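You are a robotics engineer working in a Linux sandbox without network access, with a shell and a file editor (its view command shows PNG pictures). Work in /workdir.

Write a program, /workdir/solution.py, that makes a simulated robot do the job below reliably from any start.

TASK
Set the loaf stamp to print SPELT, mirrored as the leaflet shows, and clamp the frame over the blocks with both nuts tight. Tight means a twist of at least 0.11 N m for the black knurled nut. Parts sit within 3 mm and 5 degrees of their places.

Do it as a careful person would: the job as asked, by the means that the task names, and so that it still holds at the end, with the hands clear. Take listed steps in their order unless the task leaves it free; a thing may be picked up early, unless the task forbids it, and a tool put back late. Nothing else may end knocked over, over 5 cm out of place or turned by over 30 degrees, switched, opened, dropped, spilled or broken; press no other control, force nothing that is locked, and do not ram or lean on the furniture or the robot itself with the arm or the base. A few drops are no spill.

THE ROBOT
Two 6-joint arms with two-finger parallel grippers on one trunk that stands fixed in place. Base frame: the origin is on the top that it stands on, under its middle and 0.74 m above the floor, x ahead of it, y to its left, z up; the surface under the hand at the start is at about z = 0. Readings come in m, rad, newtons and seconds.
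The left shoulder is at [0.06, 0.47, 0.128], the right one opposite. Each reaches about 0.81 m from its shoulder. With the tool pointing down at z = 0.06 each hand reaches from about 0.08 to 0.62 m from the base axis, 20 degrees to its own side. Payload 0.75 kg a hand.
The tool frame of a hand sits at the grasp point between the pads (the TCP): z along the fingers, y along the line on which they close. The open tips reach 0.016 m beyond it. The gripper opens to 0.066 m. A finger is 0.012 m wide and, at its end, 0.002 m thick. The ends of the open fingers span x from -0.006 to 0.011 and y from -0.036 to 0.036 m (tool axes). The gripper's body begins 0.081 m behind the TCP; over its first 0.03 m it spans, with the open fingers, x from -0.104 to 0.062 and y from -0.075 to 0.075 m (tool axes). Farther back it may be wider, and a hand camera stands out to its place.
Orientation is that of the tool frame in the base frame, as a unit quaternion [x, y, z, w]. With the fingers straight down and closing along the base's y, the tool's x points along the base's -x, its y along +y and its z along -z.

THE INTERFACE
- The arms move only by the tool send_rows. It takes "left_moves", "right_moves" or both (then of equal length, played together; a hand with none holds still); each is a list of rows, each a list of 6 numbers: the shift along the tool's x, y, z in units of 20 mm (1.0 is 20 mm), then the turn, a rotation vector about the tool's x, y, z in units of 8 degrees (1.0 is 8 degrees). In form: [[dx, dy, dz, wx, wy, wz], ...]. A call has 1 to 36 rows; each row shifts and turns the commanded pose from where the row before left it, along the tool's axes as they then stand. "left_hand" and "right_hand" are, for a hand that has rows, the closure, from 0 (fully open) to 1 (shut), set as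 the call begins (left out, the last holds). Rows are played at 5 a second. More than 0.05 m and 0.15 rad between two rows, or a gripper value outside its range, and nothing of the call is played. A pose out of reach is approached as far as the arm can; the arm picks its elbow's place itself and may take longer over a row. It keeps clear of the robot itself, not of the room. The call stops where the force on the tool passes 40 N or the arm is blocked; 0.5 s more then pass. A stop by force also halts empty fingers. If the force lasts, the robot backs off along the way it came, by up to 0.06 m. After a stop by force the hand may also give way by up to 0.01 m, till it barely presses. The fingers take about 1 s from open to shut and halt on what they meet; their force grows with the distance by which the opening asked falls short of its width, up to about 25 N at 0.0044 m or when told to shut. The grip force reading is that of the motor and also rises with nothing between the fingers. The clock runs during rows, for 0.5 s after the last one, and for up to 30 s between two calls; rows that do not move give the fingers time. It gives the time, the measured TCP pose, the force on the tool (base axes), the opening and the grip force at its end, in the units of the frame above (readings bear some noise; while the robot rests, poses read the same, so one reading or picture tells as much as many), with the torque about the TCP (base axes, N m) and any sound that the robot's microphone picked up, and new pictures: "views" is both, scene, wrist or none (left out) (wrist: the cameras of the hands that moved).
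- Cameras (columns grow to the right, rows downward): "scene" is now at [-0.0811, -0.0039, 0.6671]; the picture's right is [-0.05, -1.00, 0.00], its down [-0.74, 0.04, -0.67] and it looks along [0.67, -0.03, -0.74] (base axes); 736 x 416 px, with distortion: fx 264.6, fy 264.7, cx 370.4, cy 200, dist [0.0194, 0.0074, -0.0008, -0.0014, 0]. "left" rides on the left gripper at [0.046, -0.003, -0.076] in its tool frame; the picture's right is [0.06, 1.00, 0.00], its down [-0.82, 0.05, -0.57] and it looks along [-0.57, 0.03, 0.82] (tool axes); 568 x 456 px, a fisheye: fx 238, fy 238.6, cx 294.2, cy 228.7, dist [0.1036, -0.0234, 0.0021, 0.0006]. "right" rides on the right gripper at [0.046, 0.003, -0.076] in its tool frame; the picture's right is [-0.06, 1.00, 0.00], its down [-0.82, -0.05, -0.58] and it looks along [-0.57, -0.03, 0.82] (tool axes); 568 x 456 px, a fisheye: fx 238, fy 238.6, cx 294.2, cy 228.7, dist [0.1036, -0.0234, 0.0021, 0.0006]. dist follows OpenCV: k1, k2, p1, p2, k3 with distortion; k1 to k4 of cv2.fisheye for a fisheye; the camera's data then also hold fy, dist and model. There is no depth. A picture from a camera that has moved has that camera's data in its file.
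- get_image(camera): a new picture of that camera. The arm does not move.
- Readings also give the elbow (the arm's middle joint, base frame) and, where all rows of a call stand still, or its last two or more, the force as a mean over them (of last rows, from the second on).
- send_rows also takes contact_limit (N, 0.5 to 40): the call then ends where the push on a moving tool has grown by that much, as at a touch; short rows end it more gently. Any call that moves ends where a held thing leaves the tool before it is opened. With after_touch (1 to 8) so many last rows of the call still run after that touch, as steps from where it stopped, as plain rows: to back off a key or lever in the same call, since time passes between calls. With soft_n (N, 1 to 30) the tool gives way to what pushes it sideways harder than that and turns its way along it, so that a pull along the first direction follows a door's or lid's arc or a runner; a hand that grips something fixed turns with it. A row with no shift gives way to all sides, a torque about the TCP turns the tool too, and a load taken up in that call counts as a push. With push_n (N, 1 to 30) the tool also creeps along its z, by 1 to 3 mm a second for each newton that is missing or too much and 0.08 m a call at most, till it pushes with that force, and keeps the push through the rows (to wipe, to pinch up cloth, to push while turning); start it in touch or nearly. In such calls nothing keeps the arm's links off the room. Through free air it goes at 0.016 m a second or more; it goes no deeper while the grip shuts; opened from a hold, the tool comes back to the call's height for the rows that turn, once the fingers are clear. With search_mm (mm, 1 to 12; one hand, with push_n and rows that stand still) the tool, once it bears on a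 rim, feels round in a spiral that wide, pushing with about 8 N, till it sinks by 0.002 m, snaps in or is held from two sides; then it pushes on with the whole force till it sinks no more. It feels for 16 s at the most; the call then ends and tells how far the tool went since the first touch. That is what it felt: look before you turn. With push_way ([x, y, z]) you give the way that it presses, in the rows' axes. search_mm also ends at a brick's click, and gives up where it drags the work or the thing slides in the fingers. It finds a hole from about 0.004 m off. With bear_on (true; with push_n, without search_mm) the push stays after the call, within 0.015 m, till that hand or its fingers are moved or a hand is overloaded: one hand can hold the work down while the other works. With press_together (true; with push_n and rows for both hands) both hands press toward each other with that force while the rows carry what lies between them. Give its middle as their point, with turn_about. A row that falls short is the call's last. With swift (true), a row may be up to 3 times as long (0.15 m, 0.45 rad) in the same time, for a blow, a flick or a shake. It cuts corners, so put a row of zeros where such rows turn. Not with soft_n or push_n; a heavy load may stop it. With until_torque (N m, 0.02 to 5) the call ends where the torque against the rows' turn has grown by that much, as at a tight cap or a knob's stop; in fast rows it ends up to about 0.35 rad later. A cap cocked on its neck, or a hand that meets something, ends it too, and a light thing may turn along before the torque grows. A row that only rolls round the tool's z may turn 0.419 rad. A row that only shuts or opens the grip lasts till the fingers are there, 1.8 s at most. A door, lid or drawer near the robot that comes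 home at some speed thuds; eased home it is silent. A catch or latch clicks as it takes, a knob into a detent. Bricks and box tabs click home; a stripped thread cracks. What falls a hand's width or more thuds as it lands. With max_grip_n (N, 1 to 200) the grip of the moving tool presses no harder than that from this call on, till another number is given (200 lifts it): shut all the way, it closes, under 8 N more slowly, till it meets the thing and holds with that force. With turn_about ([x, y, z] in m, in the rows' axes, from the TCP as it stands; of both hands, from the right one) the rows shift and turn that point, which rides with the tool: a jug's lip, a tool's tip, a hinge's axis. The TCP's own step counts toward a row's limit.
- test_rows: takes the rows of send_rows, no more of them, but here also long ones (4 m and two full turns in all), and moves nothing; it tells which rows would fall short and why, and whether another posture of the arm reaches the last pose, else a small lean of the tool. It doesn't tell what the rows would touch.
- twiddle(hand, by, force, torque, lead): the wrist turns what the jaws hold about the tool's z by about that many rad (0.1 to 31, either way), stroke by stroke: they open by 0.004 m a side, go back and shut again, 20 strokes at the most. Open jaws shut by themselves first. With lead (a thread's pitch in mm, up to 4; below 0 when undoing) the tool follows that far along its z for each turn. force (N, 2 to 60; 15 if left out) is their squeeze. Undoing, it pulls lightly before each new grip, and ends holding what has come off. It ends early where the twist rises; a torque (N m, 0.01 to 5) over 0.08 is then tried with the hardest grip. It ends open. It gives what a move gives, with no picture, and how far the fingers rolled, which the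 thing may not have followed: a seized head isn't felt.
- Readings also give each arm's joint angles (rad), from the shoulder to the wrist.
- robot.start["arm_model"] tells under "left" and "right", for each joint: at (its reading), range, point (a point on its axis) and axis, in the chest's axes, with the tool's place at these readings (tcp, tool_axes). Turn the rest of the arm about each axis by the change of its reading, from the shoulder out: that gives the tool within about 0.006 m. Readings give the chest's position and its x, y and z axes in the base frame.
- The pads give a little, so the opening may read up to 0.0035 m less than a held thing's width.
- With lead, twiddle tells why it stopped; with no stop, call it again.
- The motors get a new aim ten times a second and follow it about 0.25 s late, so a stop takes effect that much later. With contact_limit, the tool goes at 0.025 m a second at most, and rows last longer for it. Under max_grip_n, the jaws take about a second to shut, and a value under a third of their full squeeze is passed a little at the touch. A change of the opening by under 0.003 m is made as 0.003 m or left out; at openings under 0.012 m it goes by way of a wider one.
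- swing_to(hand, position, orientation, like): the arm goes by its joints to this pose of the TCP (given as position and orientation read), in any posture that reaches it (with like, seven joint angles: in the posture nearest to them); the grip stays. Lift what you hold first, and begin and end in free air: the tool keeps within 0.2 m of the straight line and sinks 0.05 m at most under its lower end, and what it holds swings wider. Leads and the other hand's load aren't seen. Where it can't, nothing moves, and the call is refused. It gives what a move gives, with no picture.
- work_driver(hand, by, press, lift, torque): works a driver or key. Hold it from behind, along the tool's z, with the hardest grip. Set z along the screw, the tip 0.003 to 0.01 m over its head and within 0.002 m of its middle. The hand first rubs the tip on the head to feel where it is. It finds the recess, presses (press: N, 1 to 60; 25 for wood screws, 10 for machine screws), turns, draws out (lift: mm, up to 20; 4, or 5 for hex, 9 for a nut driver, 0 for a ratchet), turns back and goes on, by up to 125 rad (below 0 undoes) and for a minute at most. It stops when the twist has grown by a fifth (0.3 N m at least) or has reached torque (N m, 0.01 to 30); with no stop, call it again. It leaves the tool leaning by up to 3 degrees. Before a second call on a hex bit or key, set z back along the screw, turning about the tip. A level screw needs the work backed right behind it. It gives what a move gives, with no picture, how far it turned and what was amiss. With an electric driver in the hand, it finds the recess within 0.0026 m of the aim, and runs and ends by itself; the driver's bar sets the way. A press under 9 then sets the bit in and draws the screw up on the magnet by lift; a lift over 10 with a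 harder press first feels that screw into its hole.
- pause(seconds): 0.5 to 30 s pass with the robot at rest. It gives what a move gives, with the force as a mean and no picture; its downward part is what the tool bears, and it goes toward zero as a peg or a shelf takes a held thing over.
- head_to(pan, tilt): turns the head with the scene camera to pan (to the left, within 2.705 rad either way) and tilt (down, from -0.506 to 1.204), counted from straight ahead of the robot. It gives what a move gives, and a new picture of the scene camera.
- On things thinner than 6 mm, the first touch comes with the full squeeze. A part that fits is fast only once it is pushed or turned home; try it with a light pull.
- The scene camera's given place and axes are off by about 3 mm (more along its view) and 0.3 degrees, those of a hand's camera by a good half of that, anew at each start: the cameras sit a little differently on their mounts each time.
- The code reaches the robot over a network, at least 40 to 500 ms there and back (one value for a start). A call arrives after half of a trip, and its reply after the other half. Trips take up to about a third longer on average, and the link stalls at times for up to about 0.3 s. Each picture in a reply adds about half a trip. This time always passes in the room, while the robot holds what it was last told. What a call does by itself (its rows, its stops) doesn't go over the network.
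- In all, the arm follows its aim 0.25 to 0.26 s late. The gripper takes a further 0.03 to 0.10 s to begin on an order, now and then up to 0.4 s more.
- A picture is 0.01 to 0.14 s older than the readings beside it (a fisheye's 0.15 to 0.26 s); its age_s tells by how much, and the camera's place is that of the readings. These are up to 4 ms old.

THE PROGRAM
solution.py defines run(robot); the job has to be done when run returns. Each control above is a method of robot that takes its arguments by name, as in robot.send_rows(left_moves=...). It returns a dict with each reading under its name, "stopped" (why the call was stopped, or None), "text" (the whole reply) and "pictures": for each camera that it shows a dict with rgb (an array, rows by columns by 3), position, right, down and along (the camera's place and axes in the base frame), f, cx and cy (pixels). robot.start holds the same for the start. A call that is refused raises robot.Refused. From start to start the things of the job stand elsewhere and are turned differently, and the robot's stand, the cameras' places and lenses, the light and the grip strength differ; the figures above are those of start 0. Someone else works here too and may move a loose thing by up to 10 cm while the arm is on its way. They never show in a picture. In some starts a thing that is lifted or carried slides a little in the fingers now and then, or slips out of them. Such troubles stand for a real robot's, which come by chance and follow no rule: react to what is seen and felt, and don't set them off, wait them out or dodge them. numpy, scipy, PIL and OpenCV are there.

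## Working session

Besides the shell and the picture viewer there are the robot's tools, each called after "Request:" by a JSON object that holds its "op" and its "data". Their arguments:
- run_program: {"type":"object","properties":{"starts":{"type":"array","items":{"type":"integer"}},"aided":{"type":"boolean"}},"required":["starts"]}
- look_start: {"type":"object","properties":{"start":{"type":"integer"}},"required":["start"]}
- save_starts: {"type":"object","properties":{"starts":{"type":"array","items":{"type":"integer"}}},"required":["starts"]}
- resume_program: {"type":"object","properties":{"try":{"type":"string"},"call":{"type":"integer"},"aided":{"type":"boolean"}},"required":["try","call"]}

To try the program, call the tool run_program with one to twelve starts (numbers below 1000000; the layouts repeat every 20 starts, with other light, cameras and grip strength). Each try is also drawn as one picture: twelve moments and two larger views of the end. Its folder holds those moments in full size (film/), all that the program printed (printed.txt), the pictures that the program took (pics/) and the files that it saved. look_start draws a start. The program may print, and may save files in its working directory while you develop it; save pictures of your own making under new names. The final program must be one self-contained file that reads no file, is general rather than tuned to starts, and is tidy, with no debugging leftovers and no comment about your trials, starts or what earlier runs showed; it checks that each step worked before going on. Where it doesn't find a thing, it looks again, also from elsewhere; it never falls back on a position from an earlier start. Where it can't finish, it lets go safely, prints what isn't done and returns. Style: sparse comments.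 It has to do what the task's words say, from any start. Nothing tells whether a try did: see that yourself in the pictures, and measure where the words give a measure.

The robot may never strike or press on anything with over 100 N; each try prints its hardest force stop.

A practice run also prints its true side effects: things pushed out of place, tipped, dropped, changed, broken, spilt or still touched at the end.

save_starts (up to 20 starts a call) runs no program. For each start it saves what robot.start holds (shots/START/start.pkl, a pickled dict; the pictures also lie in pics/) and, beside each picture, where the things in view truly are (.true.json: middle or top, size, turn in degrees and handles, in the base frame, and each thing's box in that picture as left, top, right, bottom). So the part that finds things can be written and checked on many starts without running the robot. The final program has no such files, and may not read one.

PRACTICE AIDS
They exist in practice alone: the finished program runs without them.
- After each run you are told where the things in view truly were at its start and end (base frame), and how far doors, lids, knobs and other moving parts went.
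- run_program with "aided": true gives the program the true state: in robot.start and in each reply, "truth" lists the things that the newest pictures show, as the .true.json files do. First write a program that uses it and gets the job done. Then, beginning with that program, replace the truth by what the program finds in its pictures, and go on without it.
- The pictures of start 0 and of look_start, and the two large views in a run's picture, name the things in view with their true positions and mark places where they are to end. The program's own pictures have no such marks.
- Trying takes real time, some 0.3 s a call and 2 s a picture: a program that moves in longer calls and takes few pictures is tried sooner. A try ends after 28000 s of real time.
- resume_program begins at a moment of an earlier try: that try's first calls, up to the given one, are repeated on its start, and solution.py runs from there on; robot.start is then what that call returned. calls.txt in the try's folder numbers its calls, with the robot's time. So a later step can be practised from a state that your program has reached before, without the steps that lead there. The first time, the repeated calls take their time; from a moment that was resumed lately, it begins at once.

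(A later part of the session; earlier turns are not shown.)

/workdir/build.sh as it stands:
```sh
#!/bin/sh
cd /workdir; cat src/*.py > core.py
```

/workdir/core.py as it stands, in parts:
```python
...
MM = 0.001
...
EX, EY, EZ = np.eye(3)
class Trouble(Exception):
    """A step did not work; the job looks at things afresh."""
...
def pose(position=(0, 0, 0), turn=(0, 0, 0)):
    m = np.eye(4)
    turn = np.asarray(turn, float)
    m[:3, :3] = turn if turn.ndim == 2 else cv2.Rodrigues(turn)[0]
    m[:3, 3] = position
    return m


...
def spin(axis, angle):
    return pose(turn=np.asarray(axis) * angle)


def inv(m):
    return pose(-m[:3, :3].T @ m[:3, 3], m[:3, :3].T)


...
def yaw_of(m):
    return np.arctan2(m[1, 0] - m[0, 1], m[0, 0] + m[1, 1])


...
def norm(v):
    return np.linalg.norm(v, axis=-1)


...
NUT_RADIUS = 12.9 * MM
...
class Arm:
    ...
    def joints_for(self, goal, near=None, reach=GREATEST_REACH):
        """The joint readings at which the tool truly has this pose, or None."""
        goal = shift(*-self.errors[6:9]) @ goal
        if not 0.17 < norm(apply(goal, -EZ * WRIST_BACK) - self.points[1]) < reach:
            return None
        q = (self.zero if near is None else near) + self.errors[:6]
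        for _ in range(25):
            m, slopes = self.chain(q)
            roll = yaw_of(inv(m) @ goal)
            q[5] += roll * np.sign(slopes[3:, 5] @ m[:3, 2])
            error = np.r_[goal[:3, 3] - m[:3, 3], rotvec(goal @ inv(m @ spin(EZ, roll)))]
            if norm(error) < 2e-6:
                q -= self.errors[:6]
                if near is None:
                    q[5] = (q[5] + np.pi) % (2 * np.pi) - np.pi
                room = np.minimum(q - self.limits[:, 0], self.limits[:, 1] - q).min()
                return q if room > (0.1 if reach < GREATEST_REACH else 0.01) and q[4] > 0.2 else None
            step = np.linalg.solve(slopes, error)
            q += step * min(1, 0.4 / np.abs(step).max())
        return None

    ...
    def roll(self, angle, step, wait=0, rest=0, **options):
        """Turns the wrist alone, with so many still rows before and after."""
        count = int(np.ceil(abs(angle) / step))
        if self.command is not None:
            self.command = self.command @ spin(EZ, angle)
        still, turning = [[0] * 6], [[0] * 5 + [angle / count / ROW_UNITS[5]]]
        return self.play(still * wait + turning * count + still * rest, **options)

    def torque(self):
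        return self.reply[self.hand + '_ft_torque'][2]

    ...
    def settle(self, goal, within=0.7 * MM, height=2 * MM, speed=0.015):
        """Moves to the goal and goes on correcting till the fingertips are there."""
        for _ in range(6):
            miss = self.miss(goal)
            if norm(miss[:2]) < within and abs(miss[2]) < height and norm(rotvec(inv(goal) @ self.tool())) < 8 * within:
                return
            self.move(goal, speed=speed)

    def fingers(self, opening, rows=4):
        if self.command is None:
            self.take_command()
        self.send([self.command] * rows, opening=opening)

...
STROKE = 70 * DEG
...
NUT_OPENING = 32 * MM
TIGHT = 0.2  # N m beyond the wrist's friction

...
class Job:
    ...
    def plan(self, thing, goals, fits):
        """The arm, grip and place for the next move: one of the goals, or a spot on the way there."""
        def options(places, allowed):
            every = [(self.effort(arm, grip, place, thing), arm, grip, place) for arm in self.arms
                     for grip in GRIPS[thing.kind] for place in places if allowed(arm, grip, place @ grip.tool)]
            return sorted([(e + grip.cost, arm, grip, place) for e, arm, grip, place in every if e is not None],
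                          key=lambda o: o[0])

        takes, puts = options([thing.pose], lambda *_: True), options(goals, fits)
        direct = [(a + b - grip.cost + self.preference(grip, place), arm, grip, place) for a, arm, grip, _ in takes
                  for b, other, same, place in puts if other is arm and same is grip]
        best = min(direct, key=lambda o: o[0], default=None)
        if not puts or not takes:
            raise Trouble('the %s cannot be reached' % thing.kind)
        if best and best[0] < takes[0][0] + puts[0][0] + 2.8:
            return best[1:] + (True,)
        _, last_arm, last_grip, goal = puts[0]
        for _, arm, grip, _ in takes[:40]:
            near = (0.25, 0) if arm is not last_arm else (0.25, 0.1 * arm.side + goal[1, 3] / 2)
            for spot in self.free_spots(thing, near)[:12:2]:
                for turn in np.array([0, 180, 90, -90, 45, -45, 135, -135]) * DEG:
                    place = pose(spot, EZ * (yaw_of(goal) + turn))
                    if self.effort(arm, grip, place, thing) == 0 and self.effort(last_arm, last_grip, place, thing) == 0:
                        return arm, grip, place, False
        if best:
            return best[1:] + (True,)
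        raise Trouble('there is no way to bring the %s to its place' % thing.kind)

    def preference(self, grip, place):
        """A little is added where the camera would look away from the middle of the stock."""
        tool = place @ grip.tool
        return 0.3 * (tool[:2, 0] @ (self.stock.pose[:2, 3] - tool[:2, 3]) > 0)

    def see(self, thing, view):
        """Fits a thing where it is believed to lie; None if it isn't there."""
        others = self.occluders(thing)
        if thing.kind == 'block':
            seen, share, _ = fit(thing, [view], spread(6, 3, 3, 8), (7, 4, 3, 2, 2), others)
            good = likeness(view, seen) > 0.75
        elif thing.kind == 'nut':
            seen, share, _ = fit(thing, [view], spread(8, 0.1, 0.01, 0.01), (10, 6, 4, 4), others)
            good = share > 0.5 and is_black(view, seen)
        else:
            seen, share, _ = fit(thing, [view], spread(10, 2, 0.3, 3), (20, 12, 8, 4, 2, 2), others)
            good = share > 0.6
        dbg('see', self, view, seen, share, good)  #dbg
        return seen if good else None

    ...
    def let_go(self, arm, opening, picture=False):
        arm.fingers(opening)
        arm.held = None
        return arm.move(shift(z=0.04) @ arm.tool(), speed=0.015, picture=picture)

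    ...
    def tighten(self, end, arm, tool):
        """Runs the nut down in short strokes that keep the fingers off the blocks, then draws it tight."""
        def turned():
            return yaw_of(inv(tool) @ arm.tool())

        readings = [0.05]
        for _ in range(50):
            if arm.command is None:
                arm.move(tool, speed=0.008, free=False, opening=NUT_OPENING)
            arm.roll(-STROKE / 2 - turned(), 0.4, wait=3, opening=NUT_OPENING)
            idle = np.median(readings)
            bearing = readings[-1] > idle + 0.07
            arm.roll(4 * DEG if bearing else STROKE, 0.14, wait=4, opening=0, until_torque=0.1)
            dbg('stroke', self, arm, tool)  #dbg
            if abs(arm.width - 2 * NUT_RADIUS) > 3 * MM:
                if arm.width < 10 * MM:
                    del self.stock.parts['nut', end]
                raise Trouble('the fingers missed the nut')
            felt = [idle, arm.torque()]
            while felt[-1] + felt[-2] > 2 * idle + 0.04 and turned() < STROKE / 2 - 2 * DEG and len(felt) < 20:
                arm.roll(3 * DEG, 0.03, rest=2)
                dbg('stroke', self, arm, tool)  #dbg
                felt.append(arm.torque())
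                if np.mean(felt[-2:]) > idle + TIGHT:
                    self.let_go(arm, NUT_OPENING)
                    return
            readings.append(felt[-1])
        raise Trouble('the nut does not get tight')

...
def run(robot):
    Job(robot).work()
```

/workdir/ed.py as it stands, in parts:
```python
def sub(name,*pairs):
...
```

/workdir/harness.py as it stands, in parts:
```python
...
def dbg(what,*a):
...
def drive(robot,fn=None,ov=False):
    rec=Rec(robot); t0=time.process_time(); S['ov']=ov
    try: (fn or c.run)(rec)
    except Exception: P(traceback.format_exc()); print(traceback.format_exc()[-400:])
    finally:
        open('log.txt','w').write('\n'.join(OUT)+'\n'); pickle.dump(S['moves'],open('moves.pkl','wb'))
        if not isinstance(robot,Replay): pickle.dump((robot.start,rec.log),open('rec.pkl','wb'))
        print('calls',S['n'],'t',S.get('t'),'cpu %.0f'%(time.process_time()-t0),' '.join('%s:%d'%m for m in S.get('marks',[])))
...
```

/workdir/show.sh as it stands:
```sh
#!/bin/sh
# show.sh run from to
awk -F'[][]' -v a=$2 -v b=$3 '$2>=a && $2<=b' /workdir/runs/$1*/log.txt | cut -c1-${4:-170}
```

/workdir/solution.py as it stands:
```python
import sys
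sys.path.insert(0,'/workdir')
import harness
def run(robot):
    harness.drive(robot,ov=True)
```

```bash
cd /workdir && cat > rr.py <<'E'
import pickle,sys,glob
import numpy as np
st,log=pickle.load(open(glob.glob('runs/%s*/rec.pkl'%sys.argv[1])[0],'rb'))
a,b=int(sys.argv[2]),int(sys.argv[3]); full=len(sys.argv)>4
for i in range(a-1,min(b,len(log))):
    n,kw,r=log[i]
    kk={k:(('%d rows'%len(v),np.round(np.sum(v,0),2).tolist()) if k.endswith('moves') else v) for k,v in kw.items() if k not in('like','orientation','position')}
    if isinstance(r,tuple): print(i+1,n,kk,r); continue
    h='left' if 'left' in str(kw) else 'right'
    print(i+1,n,kk,'|',r[h+'_position'],'F',r[h+'_contact_force'],'T',r[h+'_ft_torque'],'w',r[h+'_width'],'g',r[h+'_finger_force'],'q6',r[h+'_joint angles'][-1],(r['stopped'] or '')[:60])
    if full: print('   ',r['text'][:int(sys.argv[4])].replace('\n',' / '))
E
python3 rr.py 021_start2 202 216; python3 rr.py 021_start2 207 207 1500; grep stroke runs/020_start3/log.txt | tail -22 | cut -c1-170; sed -n 1,200p runs/021_start2/printed.txt | tail -30
```

```text
202 send_rows {'right_moves': ('7 rows', [0.0, 0.0, 0.0, 0.0, 0.0, -8.74]), 'right_hand': 0.5151515151515151} | [0.3679, -0.0487, 0.0741] F [3.0, 3.9, 0.6] T [-0.15, 0.09, 0.02] w 0.0317 g 0.1 q6 -1.203 
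203 send_rows {'right_moves': ('13 rows', [0.0, 0.0, 0.0, 0.0, 0.0, 8.75]), 'until_torque': 0.1, 'right_hand': 1.0} | [0.3674, -0.0488, 0.074] F [-0.5, 0.2, 0.6] T [0.1, -0.12, 0.07] w 0.0257 g 32.6 q6 0.0 
204 send_rows {'right_moves': ('7 rows', [0.0, 0.0, 0.0, 0.0, 0.0, -8.76]), 'right_hand': 0.5151515151515151} | [0.3676, -0.048, 0.0749] F [2.4, 3.4, 0.6] T [-0.05, 0.06, 0.01] w 0.0317 g 0.0 q6 -1.203 
205 send_rows {'right_moves': ('13 rows', [0.0, 0.0, 0.0, 0.0, 0.0, 8.75]), 'until_torque': 0.1, 'right_hand': 1.0} | [0.3674, -0.048, 0.0747] F [0.2, 0.9, 0.4] T [0.04, -0.14, 0.01] w 0.0251 g 32.9 q6 0.0 
206 send_rows {'right_moves': ('7 rows', [0.0, 0.0, 0.0, 0.0, 0.0, -8.76]), 'right_hand': 0.5151515151515151} | [0.3674, -0.0488, 0.0747] F [4.1, 7.0, 0.1] T [-0.15, 0.09, 0.0] w 0.0321 g 0.0 q6 -1.204 
207 send_rows {'right_moves': ('13 rows', [0.0, 0.0, 0.0, 0.0, 0.0, 8.75]), 'until_torque': 0.1, 'right_hand': 1.0} | [0.3674, -0.0489, 0.0747] F [-1.4, 0.0, -0.4] T [0.03, -0.09, -0.14] w 0.0256 g 33.3 q6 -0.668 stopped in row 9 (right hand): the torque grew by the amount
208 swing_to {'hand': 'right'} | [0.3674, -0.0489, 0.0747] F [-4.5, -5.1, -6.1] T [0.25, -0.3, 0.0] w 0.0256 g 33.0 q6 -0.672 
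209 send_rows {'right_moves': ('5 rows', [0.01, 0.0, 0.04, -0.01, -0.0, 0.4]), 'right_hand': 0.5151515151515151} | [0.3675, -0.0487, 0.0746] F [-4.9, -5.7, -1.6] T [0.22, -0.17, -0.01] w 0.0316 g 0.0 q6 -0.611 
210 send_rows {'right_moves': ('5 rows', [0.0, 0.0, 0.0, 0.0, 0.0, -4.38]), 'right_hand': 0.5151515151515151} | [0.3678, -0.048, 0.075] F [4.4, 8.0, 1.3] T [-0.19, 0.21, -0.02] w 0.0316 g 0.0 q6 -1.218 
211 send_rows {'right_moves': ('13 rows', [0.0, 0.0, 0.0, 0.0, 0.0, 8.75]), 'until_torque': 0.1, 'right_hand': 1.0} | [0.3674, -0.0483, 0.0747] F [-3.6, -3.4, 0.0] T [0.08, -0.16, -0.15] w 0.0257 g 33.3 q6 -1.168 stopped in row 7 (right hand): the torque grew by the amount
212 swing_to {'hand': 'right'} | [0.3673, -0.0483, 0.0747] F [-4.7, -5.1, -1.6] T [0.3, -0.28, 0.1] w 0.0257 g 32.6 q6 -1.176 
213 send_rows {'right_moves': ('9 rows', [0.05, 0.02, 0.04, 0.04, 0.03, 3.99]), 'right_hand': 0.5151515151515151} | [0.3682, -0.0496, 0.075] F [-0.1, 1.1, 0.4] T [-0.05, 0.02, 0.0] w 0.0317 g 0.1 q6 -0.614 
214 send_rows {'right_moves': ('5 rows', [0.0, 0.0, 0.0, 0.0, 0.0, -4.38]), 'right_hand': 0.5151515151515151} | [0.3684, -0.0491, 0.0758] F [2.3, 3.3, 1.6] T [-0.09, 0.1, 0.01] w 0.0317 g 0.1 q6 -1.222 
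215 send_rows {'right_moves': ('13 rows', [0.0, 0.0, 0.0, 0.0, 0.0, 8.75]), 'until_torque': 0.1, 'right_hand': 1.0} | [0.3682, -0.0493, 0.0759] F [2.2, 3.1, -0.6] T [-0.13, 0.2, -0.2] w 0.0257 g 33.6 q6 -1.18 stopped in row 6 (right hand): the torque grew by the amount
216 swing_to {'hand': 'right'} | [0.3682, -0.0493, 0.0759] F [-4.5, -4.6, -7.2] T [0.23, -0.28, 0.01] w 0.0257 g 32.8 q6 -1.182 
207 send_rows {'right_moves': ('13 rows', [0.0, 0.0, 0.0, 0.0, 0.0, 8.75]), 'until_torque': 0.1, 'right_hand': 1.0} | [0.3674, -0.0489, 0.0747] F [-1.4, 0.0, -0.4] T [0.03, -0.09, -0.14] w 0.0256 g 33.3 q6 -0.668 stopped in row 9 (right hand): the torque grew by the amount
    t: 592.6 / left_position: [0.2367, 0.3712, 0.1903] / left_orientation: [0.019, 1.0, -0.013, 0.014] / left_contact_force: [-0.5, -0.8, 0.4] / left_ft_torque: [0.01, -0.01, -0.03] / left_width: 0.0644 / left_finger_force: 0.0 / left_joint angles: [0.501, -0.541, 0.0, 2.199, 0.009, 1.449, 0.461] / left_elbow: [-0.031, 0.52, 0.4158] / right_position: [0.3674, -0.0489, 0.0747] / right_orientation: [0.724, -0.69, 0.012, 0.009] / right_contact_force: [-1.4, 0.0, -0.4] / right_ft_torque: [0.03, -0.09, -0.14] / right_width: 0.0256 / right_finger_force: 33.3 / right_joint angles: [0.948, 0.658, 0.0, 1.094, -0.021, 1.41, -0.668] / right_elbow: [0.195, -0.2833, 0.329] / right joints allow a turn about the tool's z of: [3.665, -2.269] / chest position: [-0.0001, 0.0001, 0.1281] / chest axes: [[1.0, 0.0, 0.0], [0.0, 1.0, 0.0], [0.0, 0.0, 1.0]] / head pan, tilt: [-0.002, 0.948] / stopped in row 9 (right hand): the torque grew by the amount asked; the commanded pose is now the measured one
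[223]   stroke [ 0.2  0.6 -1. ][ 0.  -0.1 35. ] w 25.1 T 0.08 
[225]   stroke [-0.3  0.4 -1.2][ 0.  -0.2 35. ] w 25.5 T 0.03 
[227]   stroke [-0.2  0.6 -0.8][-0.  -0.2 35.1] w 25.7 T 0.06 
[229]   stroke [-0.3  0.5 -0.8][-0.  -0.1 34.8] w 25.1 T 0.1 
[231]   stroke [-0.7  0.  -0.9][-0.  -0.4 35.1] w 25.5 T 0.03 
[233]   stroke [-0.4  0.5 -0.9][ 0.  -0.2 35.1] w 25.7 T 0.06 
[235]   stroke [-0.   0.7 -1. ][-0.  -0.1 34.9] w 25.3 T 0.05 
[237]   stroke [-0.1  0.7 -0.9][ 0.  -0.2 34.9] w 25.5 T 0.06 
[239]   stroke [-0.1  0.6 -1. ][-0.  -0.2 35.2] w 25.7 T 0.06 
[241]   stroke [-0.   1.3 -1. ][-0.1 -0.  34.9] w 25.3 T 0.02 
[243]   stroke [-0.1  1.  -1.3][-0.  -0.  34.9] w 25.3 T 0.05 
[245]   stroke [-0.5  0.2 -1.3][-0.1 -0.3 35.2] w 25.7 T 0.0 
[247]   stroke [-0.   0.6 -1.1][-0.  -0.2 35.1] w 25.3 T -0.01 
[249]   stroke [-0.1  0.1 -1.3][ 0.  -0.3 35. ] w 25.7 T 0.11 
[250]   stroke [-0.2  0.1 -1.2][-0.  -0.3 38.8] w 25.7 T 0.13 
[251]   stroke [-0.2  0.  -1.2][-0.  -0.2 42.9] w 25.7 T 0.14 
[252]   stroke [-0.2 -0.1 -1.3][-0.1 -0.2 46.8] w 25.7 T 0.2 
[253]   stroke [-0.1  0.1 -1.2][-0.1 -0.2 50.5] w 25.7 T 0.22 
[254]   stroke [-0.2 -0.  -1.4][-0.  -0.2 54.5] w 25.5 T 0.17 
[255]   stroke [ 0.  -0.  -1.2][-0.  -0.2 58.6] w 25.3 T 0.13 
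[256]   stroke [-0.  -0.  -1.3][-0.1 -0.2 62.3] w 25.3 T 0.24 
[257]   stroke [ 0.1  0.2 -1.3][-0.  -0.1 66.1] w 25.1 T 0.3 
the nut does not get tight
the nut does not get tight
The stamp is set and clamped.
calls 723 t 1626.8 cpu 22 10:22 9:33 8:43 7:58 6:73 5:85 4:106 3:117 2:131 1:469 0:722
```

```bash
cd /workdir && ./show.sh 021_start2 300 730 | grep -v "row 6 (right\|row 6 (left" | cut -c1-130 | awk 'NR<8 || NR>30' | head -90; python3 rr.py 021_start1 149 158 700
```

```text
[466]   stroke [0.3 0.6 1.2][ -0.    0.2 -32.9] w 25.1 T 0.32 
[469] checkpoint 1
[469] PLAN nut None at [ 430. -185.   12.] right turn 0 lean 0 cost 0.0 to [244. -10.  12.] RELAY
[470]   see nut None 0.99  True black knur d[14.   6.5 -0.5] yaw 46.0 tilt 0.0/0
[473]   grip w 25.2 miss [-0.8 -0.2  0.2]
[477] PLAN nut None at [244. -10.  12.] left turn 0 lean 0 cost 0.0 to [380. 193.  52.] final
[479]   see nut None 0.99  True black knur d[14.4  4.6 -0.5] yaw 45.9 tilt 0.0/0
[531]   stroke [-0.4  0.1 -1.1][ 0.  -0.1 35. ] w 25.4 T 0.06 
[533]   stroke [-0.5  0.  -1. ][-0.  -0.1 35.2] w 25.3 T 0.02 
[535]   stroke [-0.1  0.3 -1.1][-0.1  0.1 34.9] w 25.8 T 0.06 
[537]   stroke [-0.4  0.  -1.3][ 0.  -0.1 35.1] w 25.5 T 0.03 
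[539]   stroke [-0.4 -0.1 -1.2][ 0.1 -0.  34.9] w 25.1 T 0.08 
[541]   stroke [-0.5 -0.1 -1. ][-0.  -0.1 35.3] w 25.7 T 0.0 
[543]   stroke [-0.4  0.1 -1.2][-0.  -0.1 34.8] w 25.7 T 0.04 
[545]   stroke [-0.6 -0.  -1.2][-0. -0. 35.] w 25.1 T 0.05 
[547]   stroke [-0.3  0.2 -1.2][ 0.  -0.1 35.4] w 25.7 T 0.05 
[549]   stroke [ 0.1  0.5 -1.3][-0.1  0.1 34.7] w 25.7 T 0.07 
[551]   stroke [-0.3  0.3 -1.4][-0.  -0.1 35. ] w 25.1 T 0.01 
[553]   stroke [-0.6  0.2 -1.2][-0.  -0.  35.2] w 25.6 T 0.01 
[555]   stroke [-0.5  0.1 -1.3][-0.  -0.  34.9] w 25.8 T 0.05 
[557]   stroke [-0.6  0.3 -1.2][-0.1 -0.1  8.1] w 25.1 T -0.12 stopped in row 11 (left hand): the torque grew by the amount asked;
[561]   stroke [ 1.2 -1.5  1.8][  0.2   0.3 -31.7] w 25.6 T -0.2 stopped in row 7 (left hand): the torque grew by the amount asked
[633] PRINT the nut does not get tight
[637]   stock 0.94 507 [-0.7 -0.2  0.6][-0.4 -0.3  0.2] walnut sta d[14.1  6.1  0.6] yaw 0.5 tilt 0.5/0
[719]   stroke [-0.7 -0.3 -0.9][ -0.1  -0.4 -32. ] w 25.1 T 0.3 
[722] checkpoint 0
[723] PRINT The stamp is set and clamped.
149 send_rows {'left_moves': ('4 rows', [0.0, 0.0, 0.0, 0.0, 0.0, 0.0]), 'left_hand': 1.0} | [0.4794, 0.0717, 0.0347] F [5.2, -3.9, -0.1] T [0.08, 0.02, -0.02] w 0.0535 g 33.1 q6 -0.833 
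    t: 418.9 / left_position: [0.4794, 0.0717, 0.0347] / left_orientation: [0.667, 0.736, -0.091, 0.071] / left_contact_force: [5.2, -3.9, -0.1] / left_mean force: [5.1, -4.24, -0.02] / left_ft_torque: [0.08, 0.02, -0.02] / left_width: 0.0535 / left_finger_force: 33.1 / left_joint angles: [0.695, 0.803, 0.0, 0.984, 0.199, 1.223, -0.833] / left_elbow: [0.2582, 0.305, 0.2928] / right_position: [0.2415, -0.3705, 0.1873] / right_orientation: [-0.016, 1.0, -0.001, 0.027] / right_contact_force: [-0.4, 0.6, -0.5] / right_mean force: [0.18, 0.17, 0.1] / right_ft_torque: [0.01, 0.02, -0.01] / right_width: 0.0658 / right_finger_force: 0.0 / right_joint angles: [0.529, -0.531, 0.0, 2.203, -0.03, 1.426, 0.501] / right_elbow: [-0.0268, -0.5211
150 send_rows {'left_moves': ('35 rows', [2.82, -0.55, -3.22, -1.47, -0.06, -22.18]), 'views': 'wrist'} | [0.428, 0.0714, 0.1238] F [-4.1, 5.2, -0.9] T [-0.15, -0.05, -0.01] w 0.0 g 26.3 q6 0.623 stopped in row 16 (left hand): the held thing left the tool;
    t: 423.4 / left_position: [0.428, 0.0714, 0.1238] / left_orientation: [0.084, 0.995, -0.042, -0.023] / left_contact_force: [-4.1, 5.2, -0.9] / left_ft_torque: [-0.15, -0.05, -0.01] / left_width: 0.0 / left_finger_force: 26.3 / left_joint angles: [0.791, 0.696, 0.0, 0.866, 0.093, 1.56, 0.623] / left_elbow: [0.2271, 0.301, 0.3199] / right_position: [0.2415, -0.3705, 0.1873] / right_orientation: [-0.016, 1.0, -0.001, 0.027] / right_contact_force: [-0.1, 0.1, -1.1] / right_ft_torque: [-0.02, 0.01, 0.01] / right_width: 0.0658 / right_finger_force: 0.2 / right_joint angles: [0.529, -0.531, 0.0, 2.203, -0.03, 1.426, 0.501] / right_elbow: [-0.0268, -0.5211, 0.4169] / left joints allow a turn about the tool's z of: [3.665, -2.443] / ch
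151 swing_to {'hand': 'left'} | [0.4281, 0.0714, 0.124] F [6.8, -5.9, 1.8] T [0.12, 0.15, -0.02] w 0.0 g 25.5 q6 0.623 
    t: 424.6 / left_position: [0.4281, 0.0714, 0.124] / left_orientation: [0.084, 0.995, -0.042, -0.022] / left_contact_force: [6.8, -5.9, 1.8] / left_ft_torque: [0.12, 0.15, -0.02] / left_width: 0.0 / left_finger_force: 25.5 / left_joint angles: [0.791, 0.696, 0.0, 0.864, 0.093, 1.56, 0.623] / left_elbow: [0.2271, 0.301, 0.3199] / right_position: [0.2415, -0.3705, 0.1873] / right_orientation: [-0.016, 1.0, -0.001, 0.027] / right_contact_force: [0.8, 0.7, -0.8] / right_ft_torque: [0.01, 0.03, 0.01] / right_width: 0.0658 / right_finger_force: 0.2 / right_joint angles: [0.529, -0.531, 0.0, 2.203, -0.03, 1.426, 0.501] / right_elbow: [-0.0268, -0.5211, 0.4169] / chest position: [0.0001, -0.0001, 0.1282] / chest axes: [[1.0, 0.0, 0.0],
152 send_rows {'left_moves': ('17 rows', [10.17, 14.48, -3.83, -0.28, -0.2, -1.56]), 'left_hand': 0.0} | [0.2407, 0.3792, 0.1879] F [-0.1, -1.2, -1.7] T [-0.14, -0.17, 0.03] w 0.066 g 0.0 q6 0.449 
    t: 428.9 / left_position: [0.2407, 0.3792, 0.1879] / left_orientation: [-0.026, 0.999, -0.031, -0.008] / left_contact_force: [-0.1, -1.2, -1.7] / left_ft_torque: [-0.14, -0.17, 0.03] / left_width: 0.066 / left_finger_force: 0.0 / left_joint angles: [0.405, -0.525, 0.0, 2.196, 0.063, 1.459, 0.449] / left_elbow: [-0.0311, 0.509, 0.4171] / right_position: [0.2415, -0.3705, 0.1874] / right_orientation: [-0.016, 1.0, -0.001, 0.027] / right_contact_force: [0.5, 0.7, 0.0] / right_ft_torque: [-0.02, -0.01, -0.04] / right_width: 0.0658 / right_finger_force: 0.1 / right_joint angles: [0.529, -0.531, 0.0, 2.203, -0.03, 1.426, 0.501] / right_elbow: [-0.0268, -0.5211, 0.4169] / left joints allow a turn about the tool's z of: [3.491, -2.6
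153 head_to {'pan': 0, 'tilt': 0.95} | [0.2415, -0.3705, 0.1874] F [0.8, -0.4, -0.7] T [0.0, -0.01, 0.01] w 0.0658 g 0.1 q6 0.501 
    t: 430.2 / left_position: [0.2407, 0.3792, 0.1881] / left_orientation: [-0.026, 0.999, -0.031, -0.007] / left_contact_force: [1.2, 0.3, -1.2] / left_ft_torque: [-0.1, -0.12, 0.01] / left_width: 0.066 / left_finger_force: 0.1 / left_joint angles: [0.405, -0.525, 0.0, 2.196, 0.063, 1.459, 0.449] / left_elbow: [-0.0311, 0.509, 0.4171] / right_position: [0.2415, -0.3705, 0.1874] / right_orientation: [-0.016, 1.0, -0.001, 0.027] / right_contact_force: [0.8, -0.4, -0.7] / right_ft_torque: [0.0, -0.01, 0.01] / right_width: 0.0658 / right_finger_force: 0.1 / right_joint angles: [0.529, -0.531, 0.0, 2.203, -0.03, 1.426, 0.501] / right_elbow: [-0.0268, -0.5211, 0.4169] / chest position: [0.0001, -0.0001, 0.1282] / chest axes: [[1.0, 0.0
154 head_to {'pan': 0.25, 'tilt': 0.85} | [0.2415, -0.3705, 0.1874] F [0.6, -0.4, 0.5] T [0.04, -0.01, 0.01] w 0.0658 g 0.1 q6 0.501 
    t: 432.8 / left_position: [0.2408, 0.3792, 0.1883] / left_orientation: [-0.026, 0.999, -0.031, -0.007] / left_contact_force: [0.1, 1.2, -1.0] / left_ft_torque: [-0.1, -0.1, 0.0] / left_width: 0.066 / left_finger_force: 0.1 / left_joint angles: [0.405, -0.525, 0.0, 2.196, 0.063, 1.459, 0.449] / left_elbow: [-0.0311, 0.509, 0.4171] / right_position: [0.2415, -0.3705, 0.1874] / right_orientation: [-0.016, 1.0, -0.001, 0.027] / right_contact_force: [0.6, -0.4, 0.5] / right_ft_torque: [0.04, -0.01, 0.01] / right_width: 0.0658 / right_finger_force: 0.1 / right_joint angles: [0.529, -0.531, 0.0, 2.203, -0.03, 1.426, 0.501] / right_elbow: [-0.0268, -0.5211, 0.4169] / chest position: [0.0001, -0.0001, 0.1282] / chest axes: [[1.0, 0.0, 
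155 head_to {'pan': -0.25, 'tilt': 0.85} | [0.2415, -0.3705, 0.1874] F [-1.3, 0.2, -0.5] T [-0.06, -0.01, 0.01] w 0.0658 g 0.0 q6 0.501 
    t: 435.6 / left_position: [0.2409, 0.3791, 0.1888] / left_orientation: [-0.026, 0.999, -0.031, -0.007] / left_contact_force: [0.3, 0.9, -2.4] / left_ft_torque: [-0.1, -0.13, 0.01] / left_width: 0.066 / left_finger_force: 0.1 / left_joint angles: [0.405, -0.525, 0.0, 2.194, 0.063, 1.461, 0.449] / left_elbow: [-0.0311, 0.509, 0.4171] / right_position: [0.2415, -0.3705, 0.1874] / right_orientation: [-0.016, 1.0, -0.001, 0.027] / right_contact_force: [-1.3, 0.2, -0.5] / right_ft_torque: [-0.06, -0.01, 0.01] / right_width: 0.0658 / right_finger_force: 0.0 / right_joint angles: [0.529, -0.531, 0.0, 2.203, -0.03, 1.426, 0.501] / right_elbow: [-0.0268, -0.5211, 0.4169] / chest position: [0.0001, -0.0001, 0.1282] / chest axes: [[1.0, 0
156 send_rows {'left_moves': ('36 rows', [0.56, -2.33, 2.93, 0.1, -0.02, 20.24]), 'left_hand': 0.0} | [0.1715, 0.3714, 0.1327] F [5.0, -3.3, 4.1] T [0.16, 0.1, 0.01] w 0.066 g 0.0 q6 -2.14 
    t: 445.7 / left_position: [0.1715, 0.3714, 0.1327] / left_orientation: [0.982, 0.186, -0.016, 0.027] / left_contact_force: [5.0, -3.3, 4.1] / left_ft_torque: [0.16, 0.1, 0.01] / left_width: 0.066 / left_finger_force: 0.0 / left_joint angles: [0.642, -0.702, 0.0, 2.485, 0.061, 1.34, -2.14] / left_elbow: [-0.0591, 0.5589, 0.396] / right_position: [0.2415, -0.3705, 0.1874] / right_orientation: [-0.016, 1.0, -0.001, 0.027] / right_contact_force: [-0.1, 0.8, -0.2] / right_ft_torque: [0.0, -0.01, 0.0] / right_width: 0.0658 / right_finger_force: 0.1 / right_joint angles: [0.529, -0.531, 0.0, 2.203, -0.03, 1.426, 0.501] / right_elbow: [-0.0268, -0.5211, 0.4169] / left joints allow a turn about the tool's z of: [0.873, -5.061] /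 chest 
157 send_rows {'left_moves': ('15 rows', [-0.65, -0.12, 2.39, 0.04, -0.07, 4.38]), 'views': 'wrist', 'left_hand': 0.0} | [0.1551, 0.369, 0.094] F [-1.4, 0.3, 5.0] T [0.2, 0.12, -0.01] w 0.066 g 0.1 q6 -2.688 
    t: 448.8 / left_position: [0.1551, 0.369, 0.094] / left_orientation: [0.992, -0.124, -0.01, 0.029] / left_contact_force: [-1.4, 0.3, 5.0] / left_ft_torque: [0.2, 0.12, -0.01] / left_width: 0.066 / left_finger_force: 0.1 / left_joint angles: [0.728, -0.698, 0.0, 2.618, 0.065, 1.204, -2.688] / left_elbow: [-0.05, 0.568, 0.396] / left hand out of reach, approached as far as the arm can: row 11 (row 11: the arm would meet the robot's body; short by 0.01 m and 0.0 rad) / right_position: [0.2415, -0.3705, 0.1874] / right_orientation: [-0.016, 1.0, -0.001, 0.027] / right_contact_force: [0.3, -0.2, -0.3] / right_ft_torque: [-0.04, -0.04, -0.04] / right_width: 0.0658 / right_finger_force: 0.0 / right_joint angles: [0.529, -0.531, 0
158 swing_to {'hand': 'left'} | [0.1553, 0.3693, 0.0938] F [0.4, -0.9, 0.4] T [0.13, 0.07, -0.04] w 0.066 g 0.0 q6 -2.691 
    t: 450.0 / left_position: [0.1553, 0.3693, 0.0938] / left_orientation: [0.992, -0.125, -0.011, 0.03] / left_contact_force: [0.4, -0.9, 0.4] / left_ft_torque: [0.13, 0.07, -0.04] / left_width: 0.066 / left_finger_force: 0.0 / left_joint angles: [0.724, -0.698, 0.0, 2.62, 0.065, 1.204, -2.691] / left_elbow: [-0.05, 0.568, 0.396] / right_position: [0.2415, -0.3705, 0.1874] / right_orientation: [-0.016, 1.0, -0.001, 0.027] / right_contact_force: [0.8, 0.3, 0.5] / right_ft_torque: [0.01, 0.01, -0.02] / right_width: 0.0658 / right_finger_force: 0.1 / right_joint angles: [0.529, -0.531, 0.0, 2.203, -0.03, 1.426, 0.501] / right_elbow: [-0.0268, -0.5211, 0.4169] / chest position: [0.0001, -0.0001, 0.1282] / chest axes: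 [[1.0, 0.0, 0.0]
```

```bash
cd /workdir && cat ed.py; ls runs/021_start1 runs/021_start1/film; grep -h "^\[[0-9]*\] frame" runs/0*/log.txt | cut -c1-100 | sort | uniq | head -20; python3 - <<'E'
import json,glob
for t in json.load(open(sorted(glob.glob('shots/1/pics/*scene*.true.json'))[0])): print(t)
E
```

```text
def sub(name,*pairs):
    p='/workdir/src/'+name if not name.startswith('/') else name; s=open(p).read()
    for a,b in zip(pairs[::2],pairs[1::2]):
        if isinstance(a,tuple):
            i=s.index(a[0]); j=s.index(a[1],i) if a[1] else len(s); s=s[:i]+b+s[j:]
        else:
            assert s.count(a)==1,(s.count(a),a); s=s.replace(a,b)
    open(p,'w').write(s)
runs/021_start1:
calls.txt
ck
film
film.png
log.txt
moves.pkl
ov
pics
printed.txt
rec.pkl
solution.py

runs/021_start1/film:
00_0s.png
01_24s.png
02_55s.png
03_97s.png
04_125s.png
05_159s.png
06_204s.png
07_254s.png
08_324s.png
09_430s.png
10_467s.png
11_555s.png
[153] frame 0.04 keeper fra d[-239.9  361.8  -39. ] yaw -29.0 tilt 0.0/19
[154] frame 0.04 keeper fra d[-257.9  309.8  -39. ] yaw 10.0 tilt 0.0/19
[155] frame 0.04 keeper fra d[-259.9  313.8  -39. ] yaw 7.0 tilt 0.0/19
[5] frame 0.06 keeper fra d[10.1 -1.2  0. ] yaw 1.0 tilt 0.0/0
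[5] frame 0.08 keeper fra d[18.7  5.5  0. ] yaw 1.0 tilt 0.0/0
[5] frame 0.09 keeper fra d[ 0.5 -2.6 -0. ] yaw 0.0 tilt 0.0/0
[5] frame 0.09 keeper fra d[ 0.6 -2.7 -0. ] yaw 0.0 tilt 0.0/0
[5] frame 0.09 keeper fra d[ 0.6 -2.8 -0. ] yaw 0.0 tilt 0.0/0
time_s
things
```

```bash
cd /workdir && python3 - <<'E'
import json,glob
for t in json.load(open(sorted(glob.glob('shots/1/pics/*scene*.true.json'))[0]))['things']: print(t)
E
ls shots | head -30; ls runs/021_start1/pics | tail -30 | tr '\n' ' '
```

```text
{'name': 'walnut stamp stock', 'centre': [0.365, 0.07, 0.038], 'size': [0.28, 0.09, 0.052], 'yaw': -90.0, 'tilt': 0, 'foot_top_z': [0.012, 0.064], 'box': [368, 208, 469, 266]}
{'name': 'letter-p block', 'centre': [0.329, 0.276, 0.031], 'size': [0.024, 0.038, 0.038], 'yaw': 24.0, 'tilt': 0, 'foot_top_z': [0.012, 0.05], 'box': [342, 217, 355, 230]}
{'name': 'wheat-ear block', 'centre': [0.445, 0.24, 0.031], 'size': [0.024, 0.038, 0.038], 'yaw': -41.0, 'tilt': 0, 'foot_top_z': [0.012, 0.05], 'box': [368, 193, 379, 209]}
{'name': 'letter-t block', 'centre': [0.539, 0.273, 0.03], 'size': [0.024, 0.038, 0.037], 'yaw': 81.0, 'tilt': 0, 'foot_top_z': [0.012, 0.049], 'box': [369, 174, 380, 188]}
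{'name': 'letter-l block', 'centre': [0.326, -0.14, 0.03], 'size': [0.024, 0.038, 0.037], 'yaw': -66.0, 'tilt': 0, 'foot_top_z': [0.012, 0.049], 'box': [481, 264, 499, 281]}
{'name': 'wheat-ear block', 'centre': [0.319, -0.239, 0.031], 'size': [0.024, 0.038, 0.038], 'yaw': -97.0, 'tilt': 0, 'foot_top_z': [0.012, 0.05], 'box': [522, 278, 540, 299]}
{'name': 'letter-s block', 'centre': [0.432, -0.238, 0.031], 'size': [0.024, 0.038, 0.038], 'yaw': -38.0, 'tilt': 0, 'foot_top_z': [0.012, 0.05], 'box': [520, 243, 541, 262]}
{'name': 'letter-e block', 'centre': [0.381, 0.387, 0.03], 'size': [0.024, 0.038, 0.037], 'yaw': 3.0, 'tilt': 0, 'foot_top_z': [0.012, 0.049], 'box': [318, 195, 332, 209]}
{'name': 'keeper frame', 'centre': [0.478, 0.071, 0.016], 'size': [0.266, 0.054, 0.008], 'yaw': 92.0, 'tilt': 0, 'foot_top_z': [0.012, 0.02], 'box': [384, 195, 468, 229]}
{'name': 'black knurled nut', 'centre': [0.475, -0.142, 0.019], 'size': [0.027, 0.027, 0.013], 'yaw': -90.0, 'tilt': 0, 'foot_top_z': [0.012, 0.025], 'box': [489, 226, 500, 236]}
{'name': 'black knurled nut', 'centre': [0.487, -0.096, 0.019], 'size': [0.027, 0.027, 0.013], 'yaw': -172.0, 'tilt': 0, 'foot_top_z': [0.012, 0.025], 'box': [474, 219, 484, 228]}
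{'name': 'letter-y block', 'centre': [0.39, -0.13, 0.031], 'size': [0.024, 0.038, 0.038], 'yaw': -94.0, 'tilt': 0, 'foot_top_z': [0.012, 0.05], 'box': [481, 242, 496, 260]}
{'name': 'loaf stamp board', 'centre': [0.37, 0.07, 0.006], 'size': [0.84, 0.34, 0.012], 'yaw': -90.0, 'tilt': 0, 'foot_top_z': [0.0, 0.012], 'box': [266, 169, 587, 362]}
{'name': 'letter-o block', 'centre': [0.31, 0.335, 0.031], 'size': [0.024, 0.038, 0.037], 'yaw': -93.0, 'tilt': 0, 'foot_top_z': [0.012, 0.049], 'box': [322, 215, 336, 231]}
{'name': 'loaf stamp leaflet', 'centre': [0.645, -0.17, 0.133], 'size': [0.42, 0.193, 0.265], 'yaw': -90.0, 'tilt': 0, 'foot_top_z': [0.0, 0.265], 'box': [438, 108, 607, 240]}
0
1
10
11
12
13
14
15
16
17
18
19
2
3
4
5
6
7
8
9
182_left.json 182_left.png 183_left.json 183_left.png 187_left.json 187_left.png 191_scene.json 191_scene.png 192_scene.json 192_scene.png 193_scene.json 193_scene.png 195_left.json 195_left.png 202_scene.json 202_scene.png 204_left.json 204_left.png 208_left.json 208_left.png 213_left.json 213_left.png 219_scene.json 219_scene.png 221_left.json 221_left.png 225_left.json 225_left.png 229_left.json 229_left.png 
```

View /workdir/runs/021_start1/film/10_467s.png

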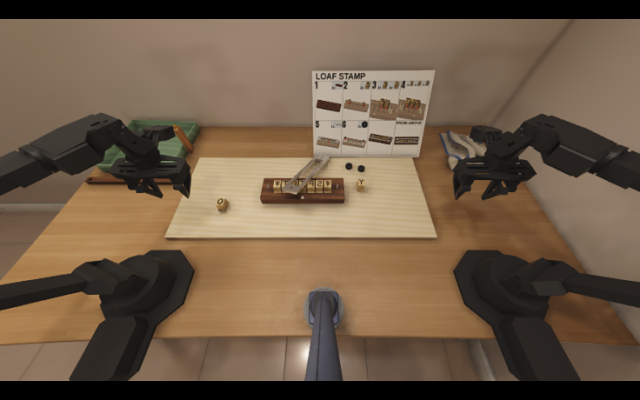

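```bash
cd /workdir && python3 - <<'E'
from ed import sub
sub('f_job.py',
 "TIGHT = 0.2  # N m beyond the wrist's friction", "TIGHT = 0.14  # N m; a stop on torque comes somewhat later than told",
 ("        readings = [0.05]\n","        raise Trouble('the nut does not get tight')"),
'''        stops = 0
        for _ in range(55):
            if stops:
                arm.fingers(NUT_OPENING)
                arm.settle(tool @ spin(EZ, turned()), 1.2 * MM, 2.5 * MM)
            arm.roll(-STROKE / 2 - turned(), 0.4, wait=3, opening=NUT_OPENING)
            free = arm.roll(STROKE, 0.14, wait=4, opening=0, until_torque=TIGHT)
            dbg('stroke', self, arm, tool)  #dbg
            if abs(arm.width - 2 * NUT_RADIUS) > 3 * MM:
                if arm.width < 10 * MM:
                    del self.stock.parts['nut', end]
                raise Trouble('the fingers missed the nut')
            stops = 0 if free else stops + 1
            if stops > 1 and abs(arm.torque()) > TIGHT + 0.08 or stops == 4:
                self.let_go(arm, NUT_OPENING)
                return
''',
 """        direct = [(a + b - grip.cost + self.preference(grip, place), arm, grip, place) for a, arm, grip, _ in takes
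                  for b, other, same, place in puts if other is arm and same is grip]""",
 """        direct = [(a + b - grip.cost + self.preference(thing, grip, place), arm, grip, place)
                  for a, arm, grip, _ in takes for b, other, same, place in puts if other is arm and same is grip]""",
 ("    def preference(self, grip, place):","    def see(self, thing, view):"),
'''    def preference(self, thing, grip, place):
        """A little is added for turning on the way, and where the camera would look away from the stock."""
        tool = place @ grip.tool
        return (0.1 * abs(yaw_of(inv(thing.pose) @ place))
                + 0.3 * (tool[:2, 0] @ (self.stock.pose[:2, 3] - tool[:2, 3]) > 0))

''')
sub('e_arm.py',"if not 0.17 < norm(","if not 0.83 - reach < norm(")
E
cat > final.sh <<'E'
#!/bin/sh
# builds the self-contained solution.py
cd /workdir; ./build.sh; grep -v '#dbg$' core.py > solution.py; python3 -m pyflakes solution.py 2>/dev/null; python3 -c "import solution"; wc -l solution.py
E
cat > devmode.sh <<'E'
#!/bin/sh
cd /workdir; ./build.sh; printf "import sys\nsys.path.insert(0,'/workdir')\nimport harness\ndef run(robot):\n    harness.drive(robot,ov=${1:-False})\n" > solution.py
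E
chmod +x final.sh devmode.sh; ./final.sh
```

```text
1318 solution.py
```

Request:
{"op": "run_program", "data": {"starts": [2], "aided": true}}

```text
start 2: the program ran to its end; ended at 909 s after 344 calls; force stops 0; side effects: none; picture: runs/022_start2/film.png
truly, at the start (base frame, m): walnut stamp stock middle [0.365, 0.07, 0.038], turned -90.0 degrees; letter-p block middle [0.31, 0.27, 0.031], turned -90.0 degrees; wheat-ear block middle [0.516, 0.365, 0.031], turned -67.0 degrees; letter-t block middle [0.442, 0.352, 0.03], turned -73.0 degrees; letter-l block middle [0.31, -0.13, 0.03], turned -88.0 degrees; wheat-ear block middle [0.309, -0.284, 0.031], turned 131.0 degrees; letter-s block middle [0.402, -0.256, 0.031], turned 96.0 degrees; letter-e block middle [0.353, 0.414, 0.03], turned 174.0 degrees; keeper frame middle [0.479, 0.092, 0.016], turned -103.0 degrees; black knurled nut middle [0.439, -0.079, 0.019], turned 12.0 degrees; black knurled nut middle [0.417, -0.191, 0.019], turned 134.0 degrees; letter-y block middle [0.39, -0.13, 0.031], turned -94.0 degrees; loaf stamp board middle [0.37, 0.07, 0.006], turned -90.0 degrees; letter-o block middle [0.31, 0.335, 0.031], turned -93.0 degrees; loaf stamp leaflet middle [0.645, -0.17, 0.133], turned -90.0 degrees
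truly, at the end (base frame, m): walnut stamp stock middle [0.364, 0.071, 0.038], turned -91.0 degrees; letter-p block middle [0.363, 0.043, 0.053], turned -91.0 degrees; wheat-ear block middle [0.365, 0.154, 0.053], turned -91.0 degrees; letter-t block middle [0.365, 0.126, 0.052], turned -91.0 degrees; letter-l block middle [0.365, 0.098, 0.052], turned -91.0 degrees; wheat-ear block middle [0.362, -0.013, 0.053], turned -91.0 degrees; letter-s block middle [0.363, 0.015, 0.053], turned 89.0 degrees; letter-e block middle [0.364, 0.07, 0.052], turned -91.0 degrees; keeper frame middle [0.364, 0.07, 0.048], turned -91.0 degrees; black knurled nut middle [0.362, -0.045, 0.058], turned -45.0 degrees; black knurled nut middle [0.366, 0.187, 0.058], turned 28.0 degrees; letter-o block middle [0.31, 0.335, 0.031], turned -93.0 degrees; letter-y block middle [0.39, -0.13, 0.031], turned -94.0 degrees; loaf stamp board middle [0.37, 0.07, 0.006], turned -90.0 degrees; napkin middle [0.548, -0.566, 0.026], its own corners [[0.475, -0.494, 0.001], [0.531, -0.618, 0.001], [0.5, -0.659, 0.01], [0.69, -0.5, 0.003]], 23% lying open; dark trug handle middle [0.425, 0.69, 0.008], turned -90.0 degrees
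The stamp is set and clamped.
```

```bash
cd /workdir && cp solution.py good_v1.py && ./devmode.sh
```

```text
(no output)
```

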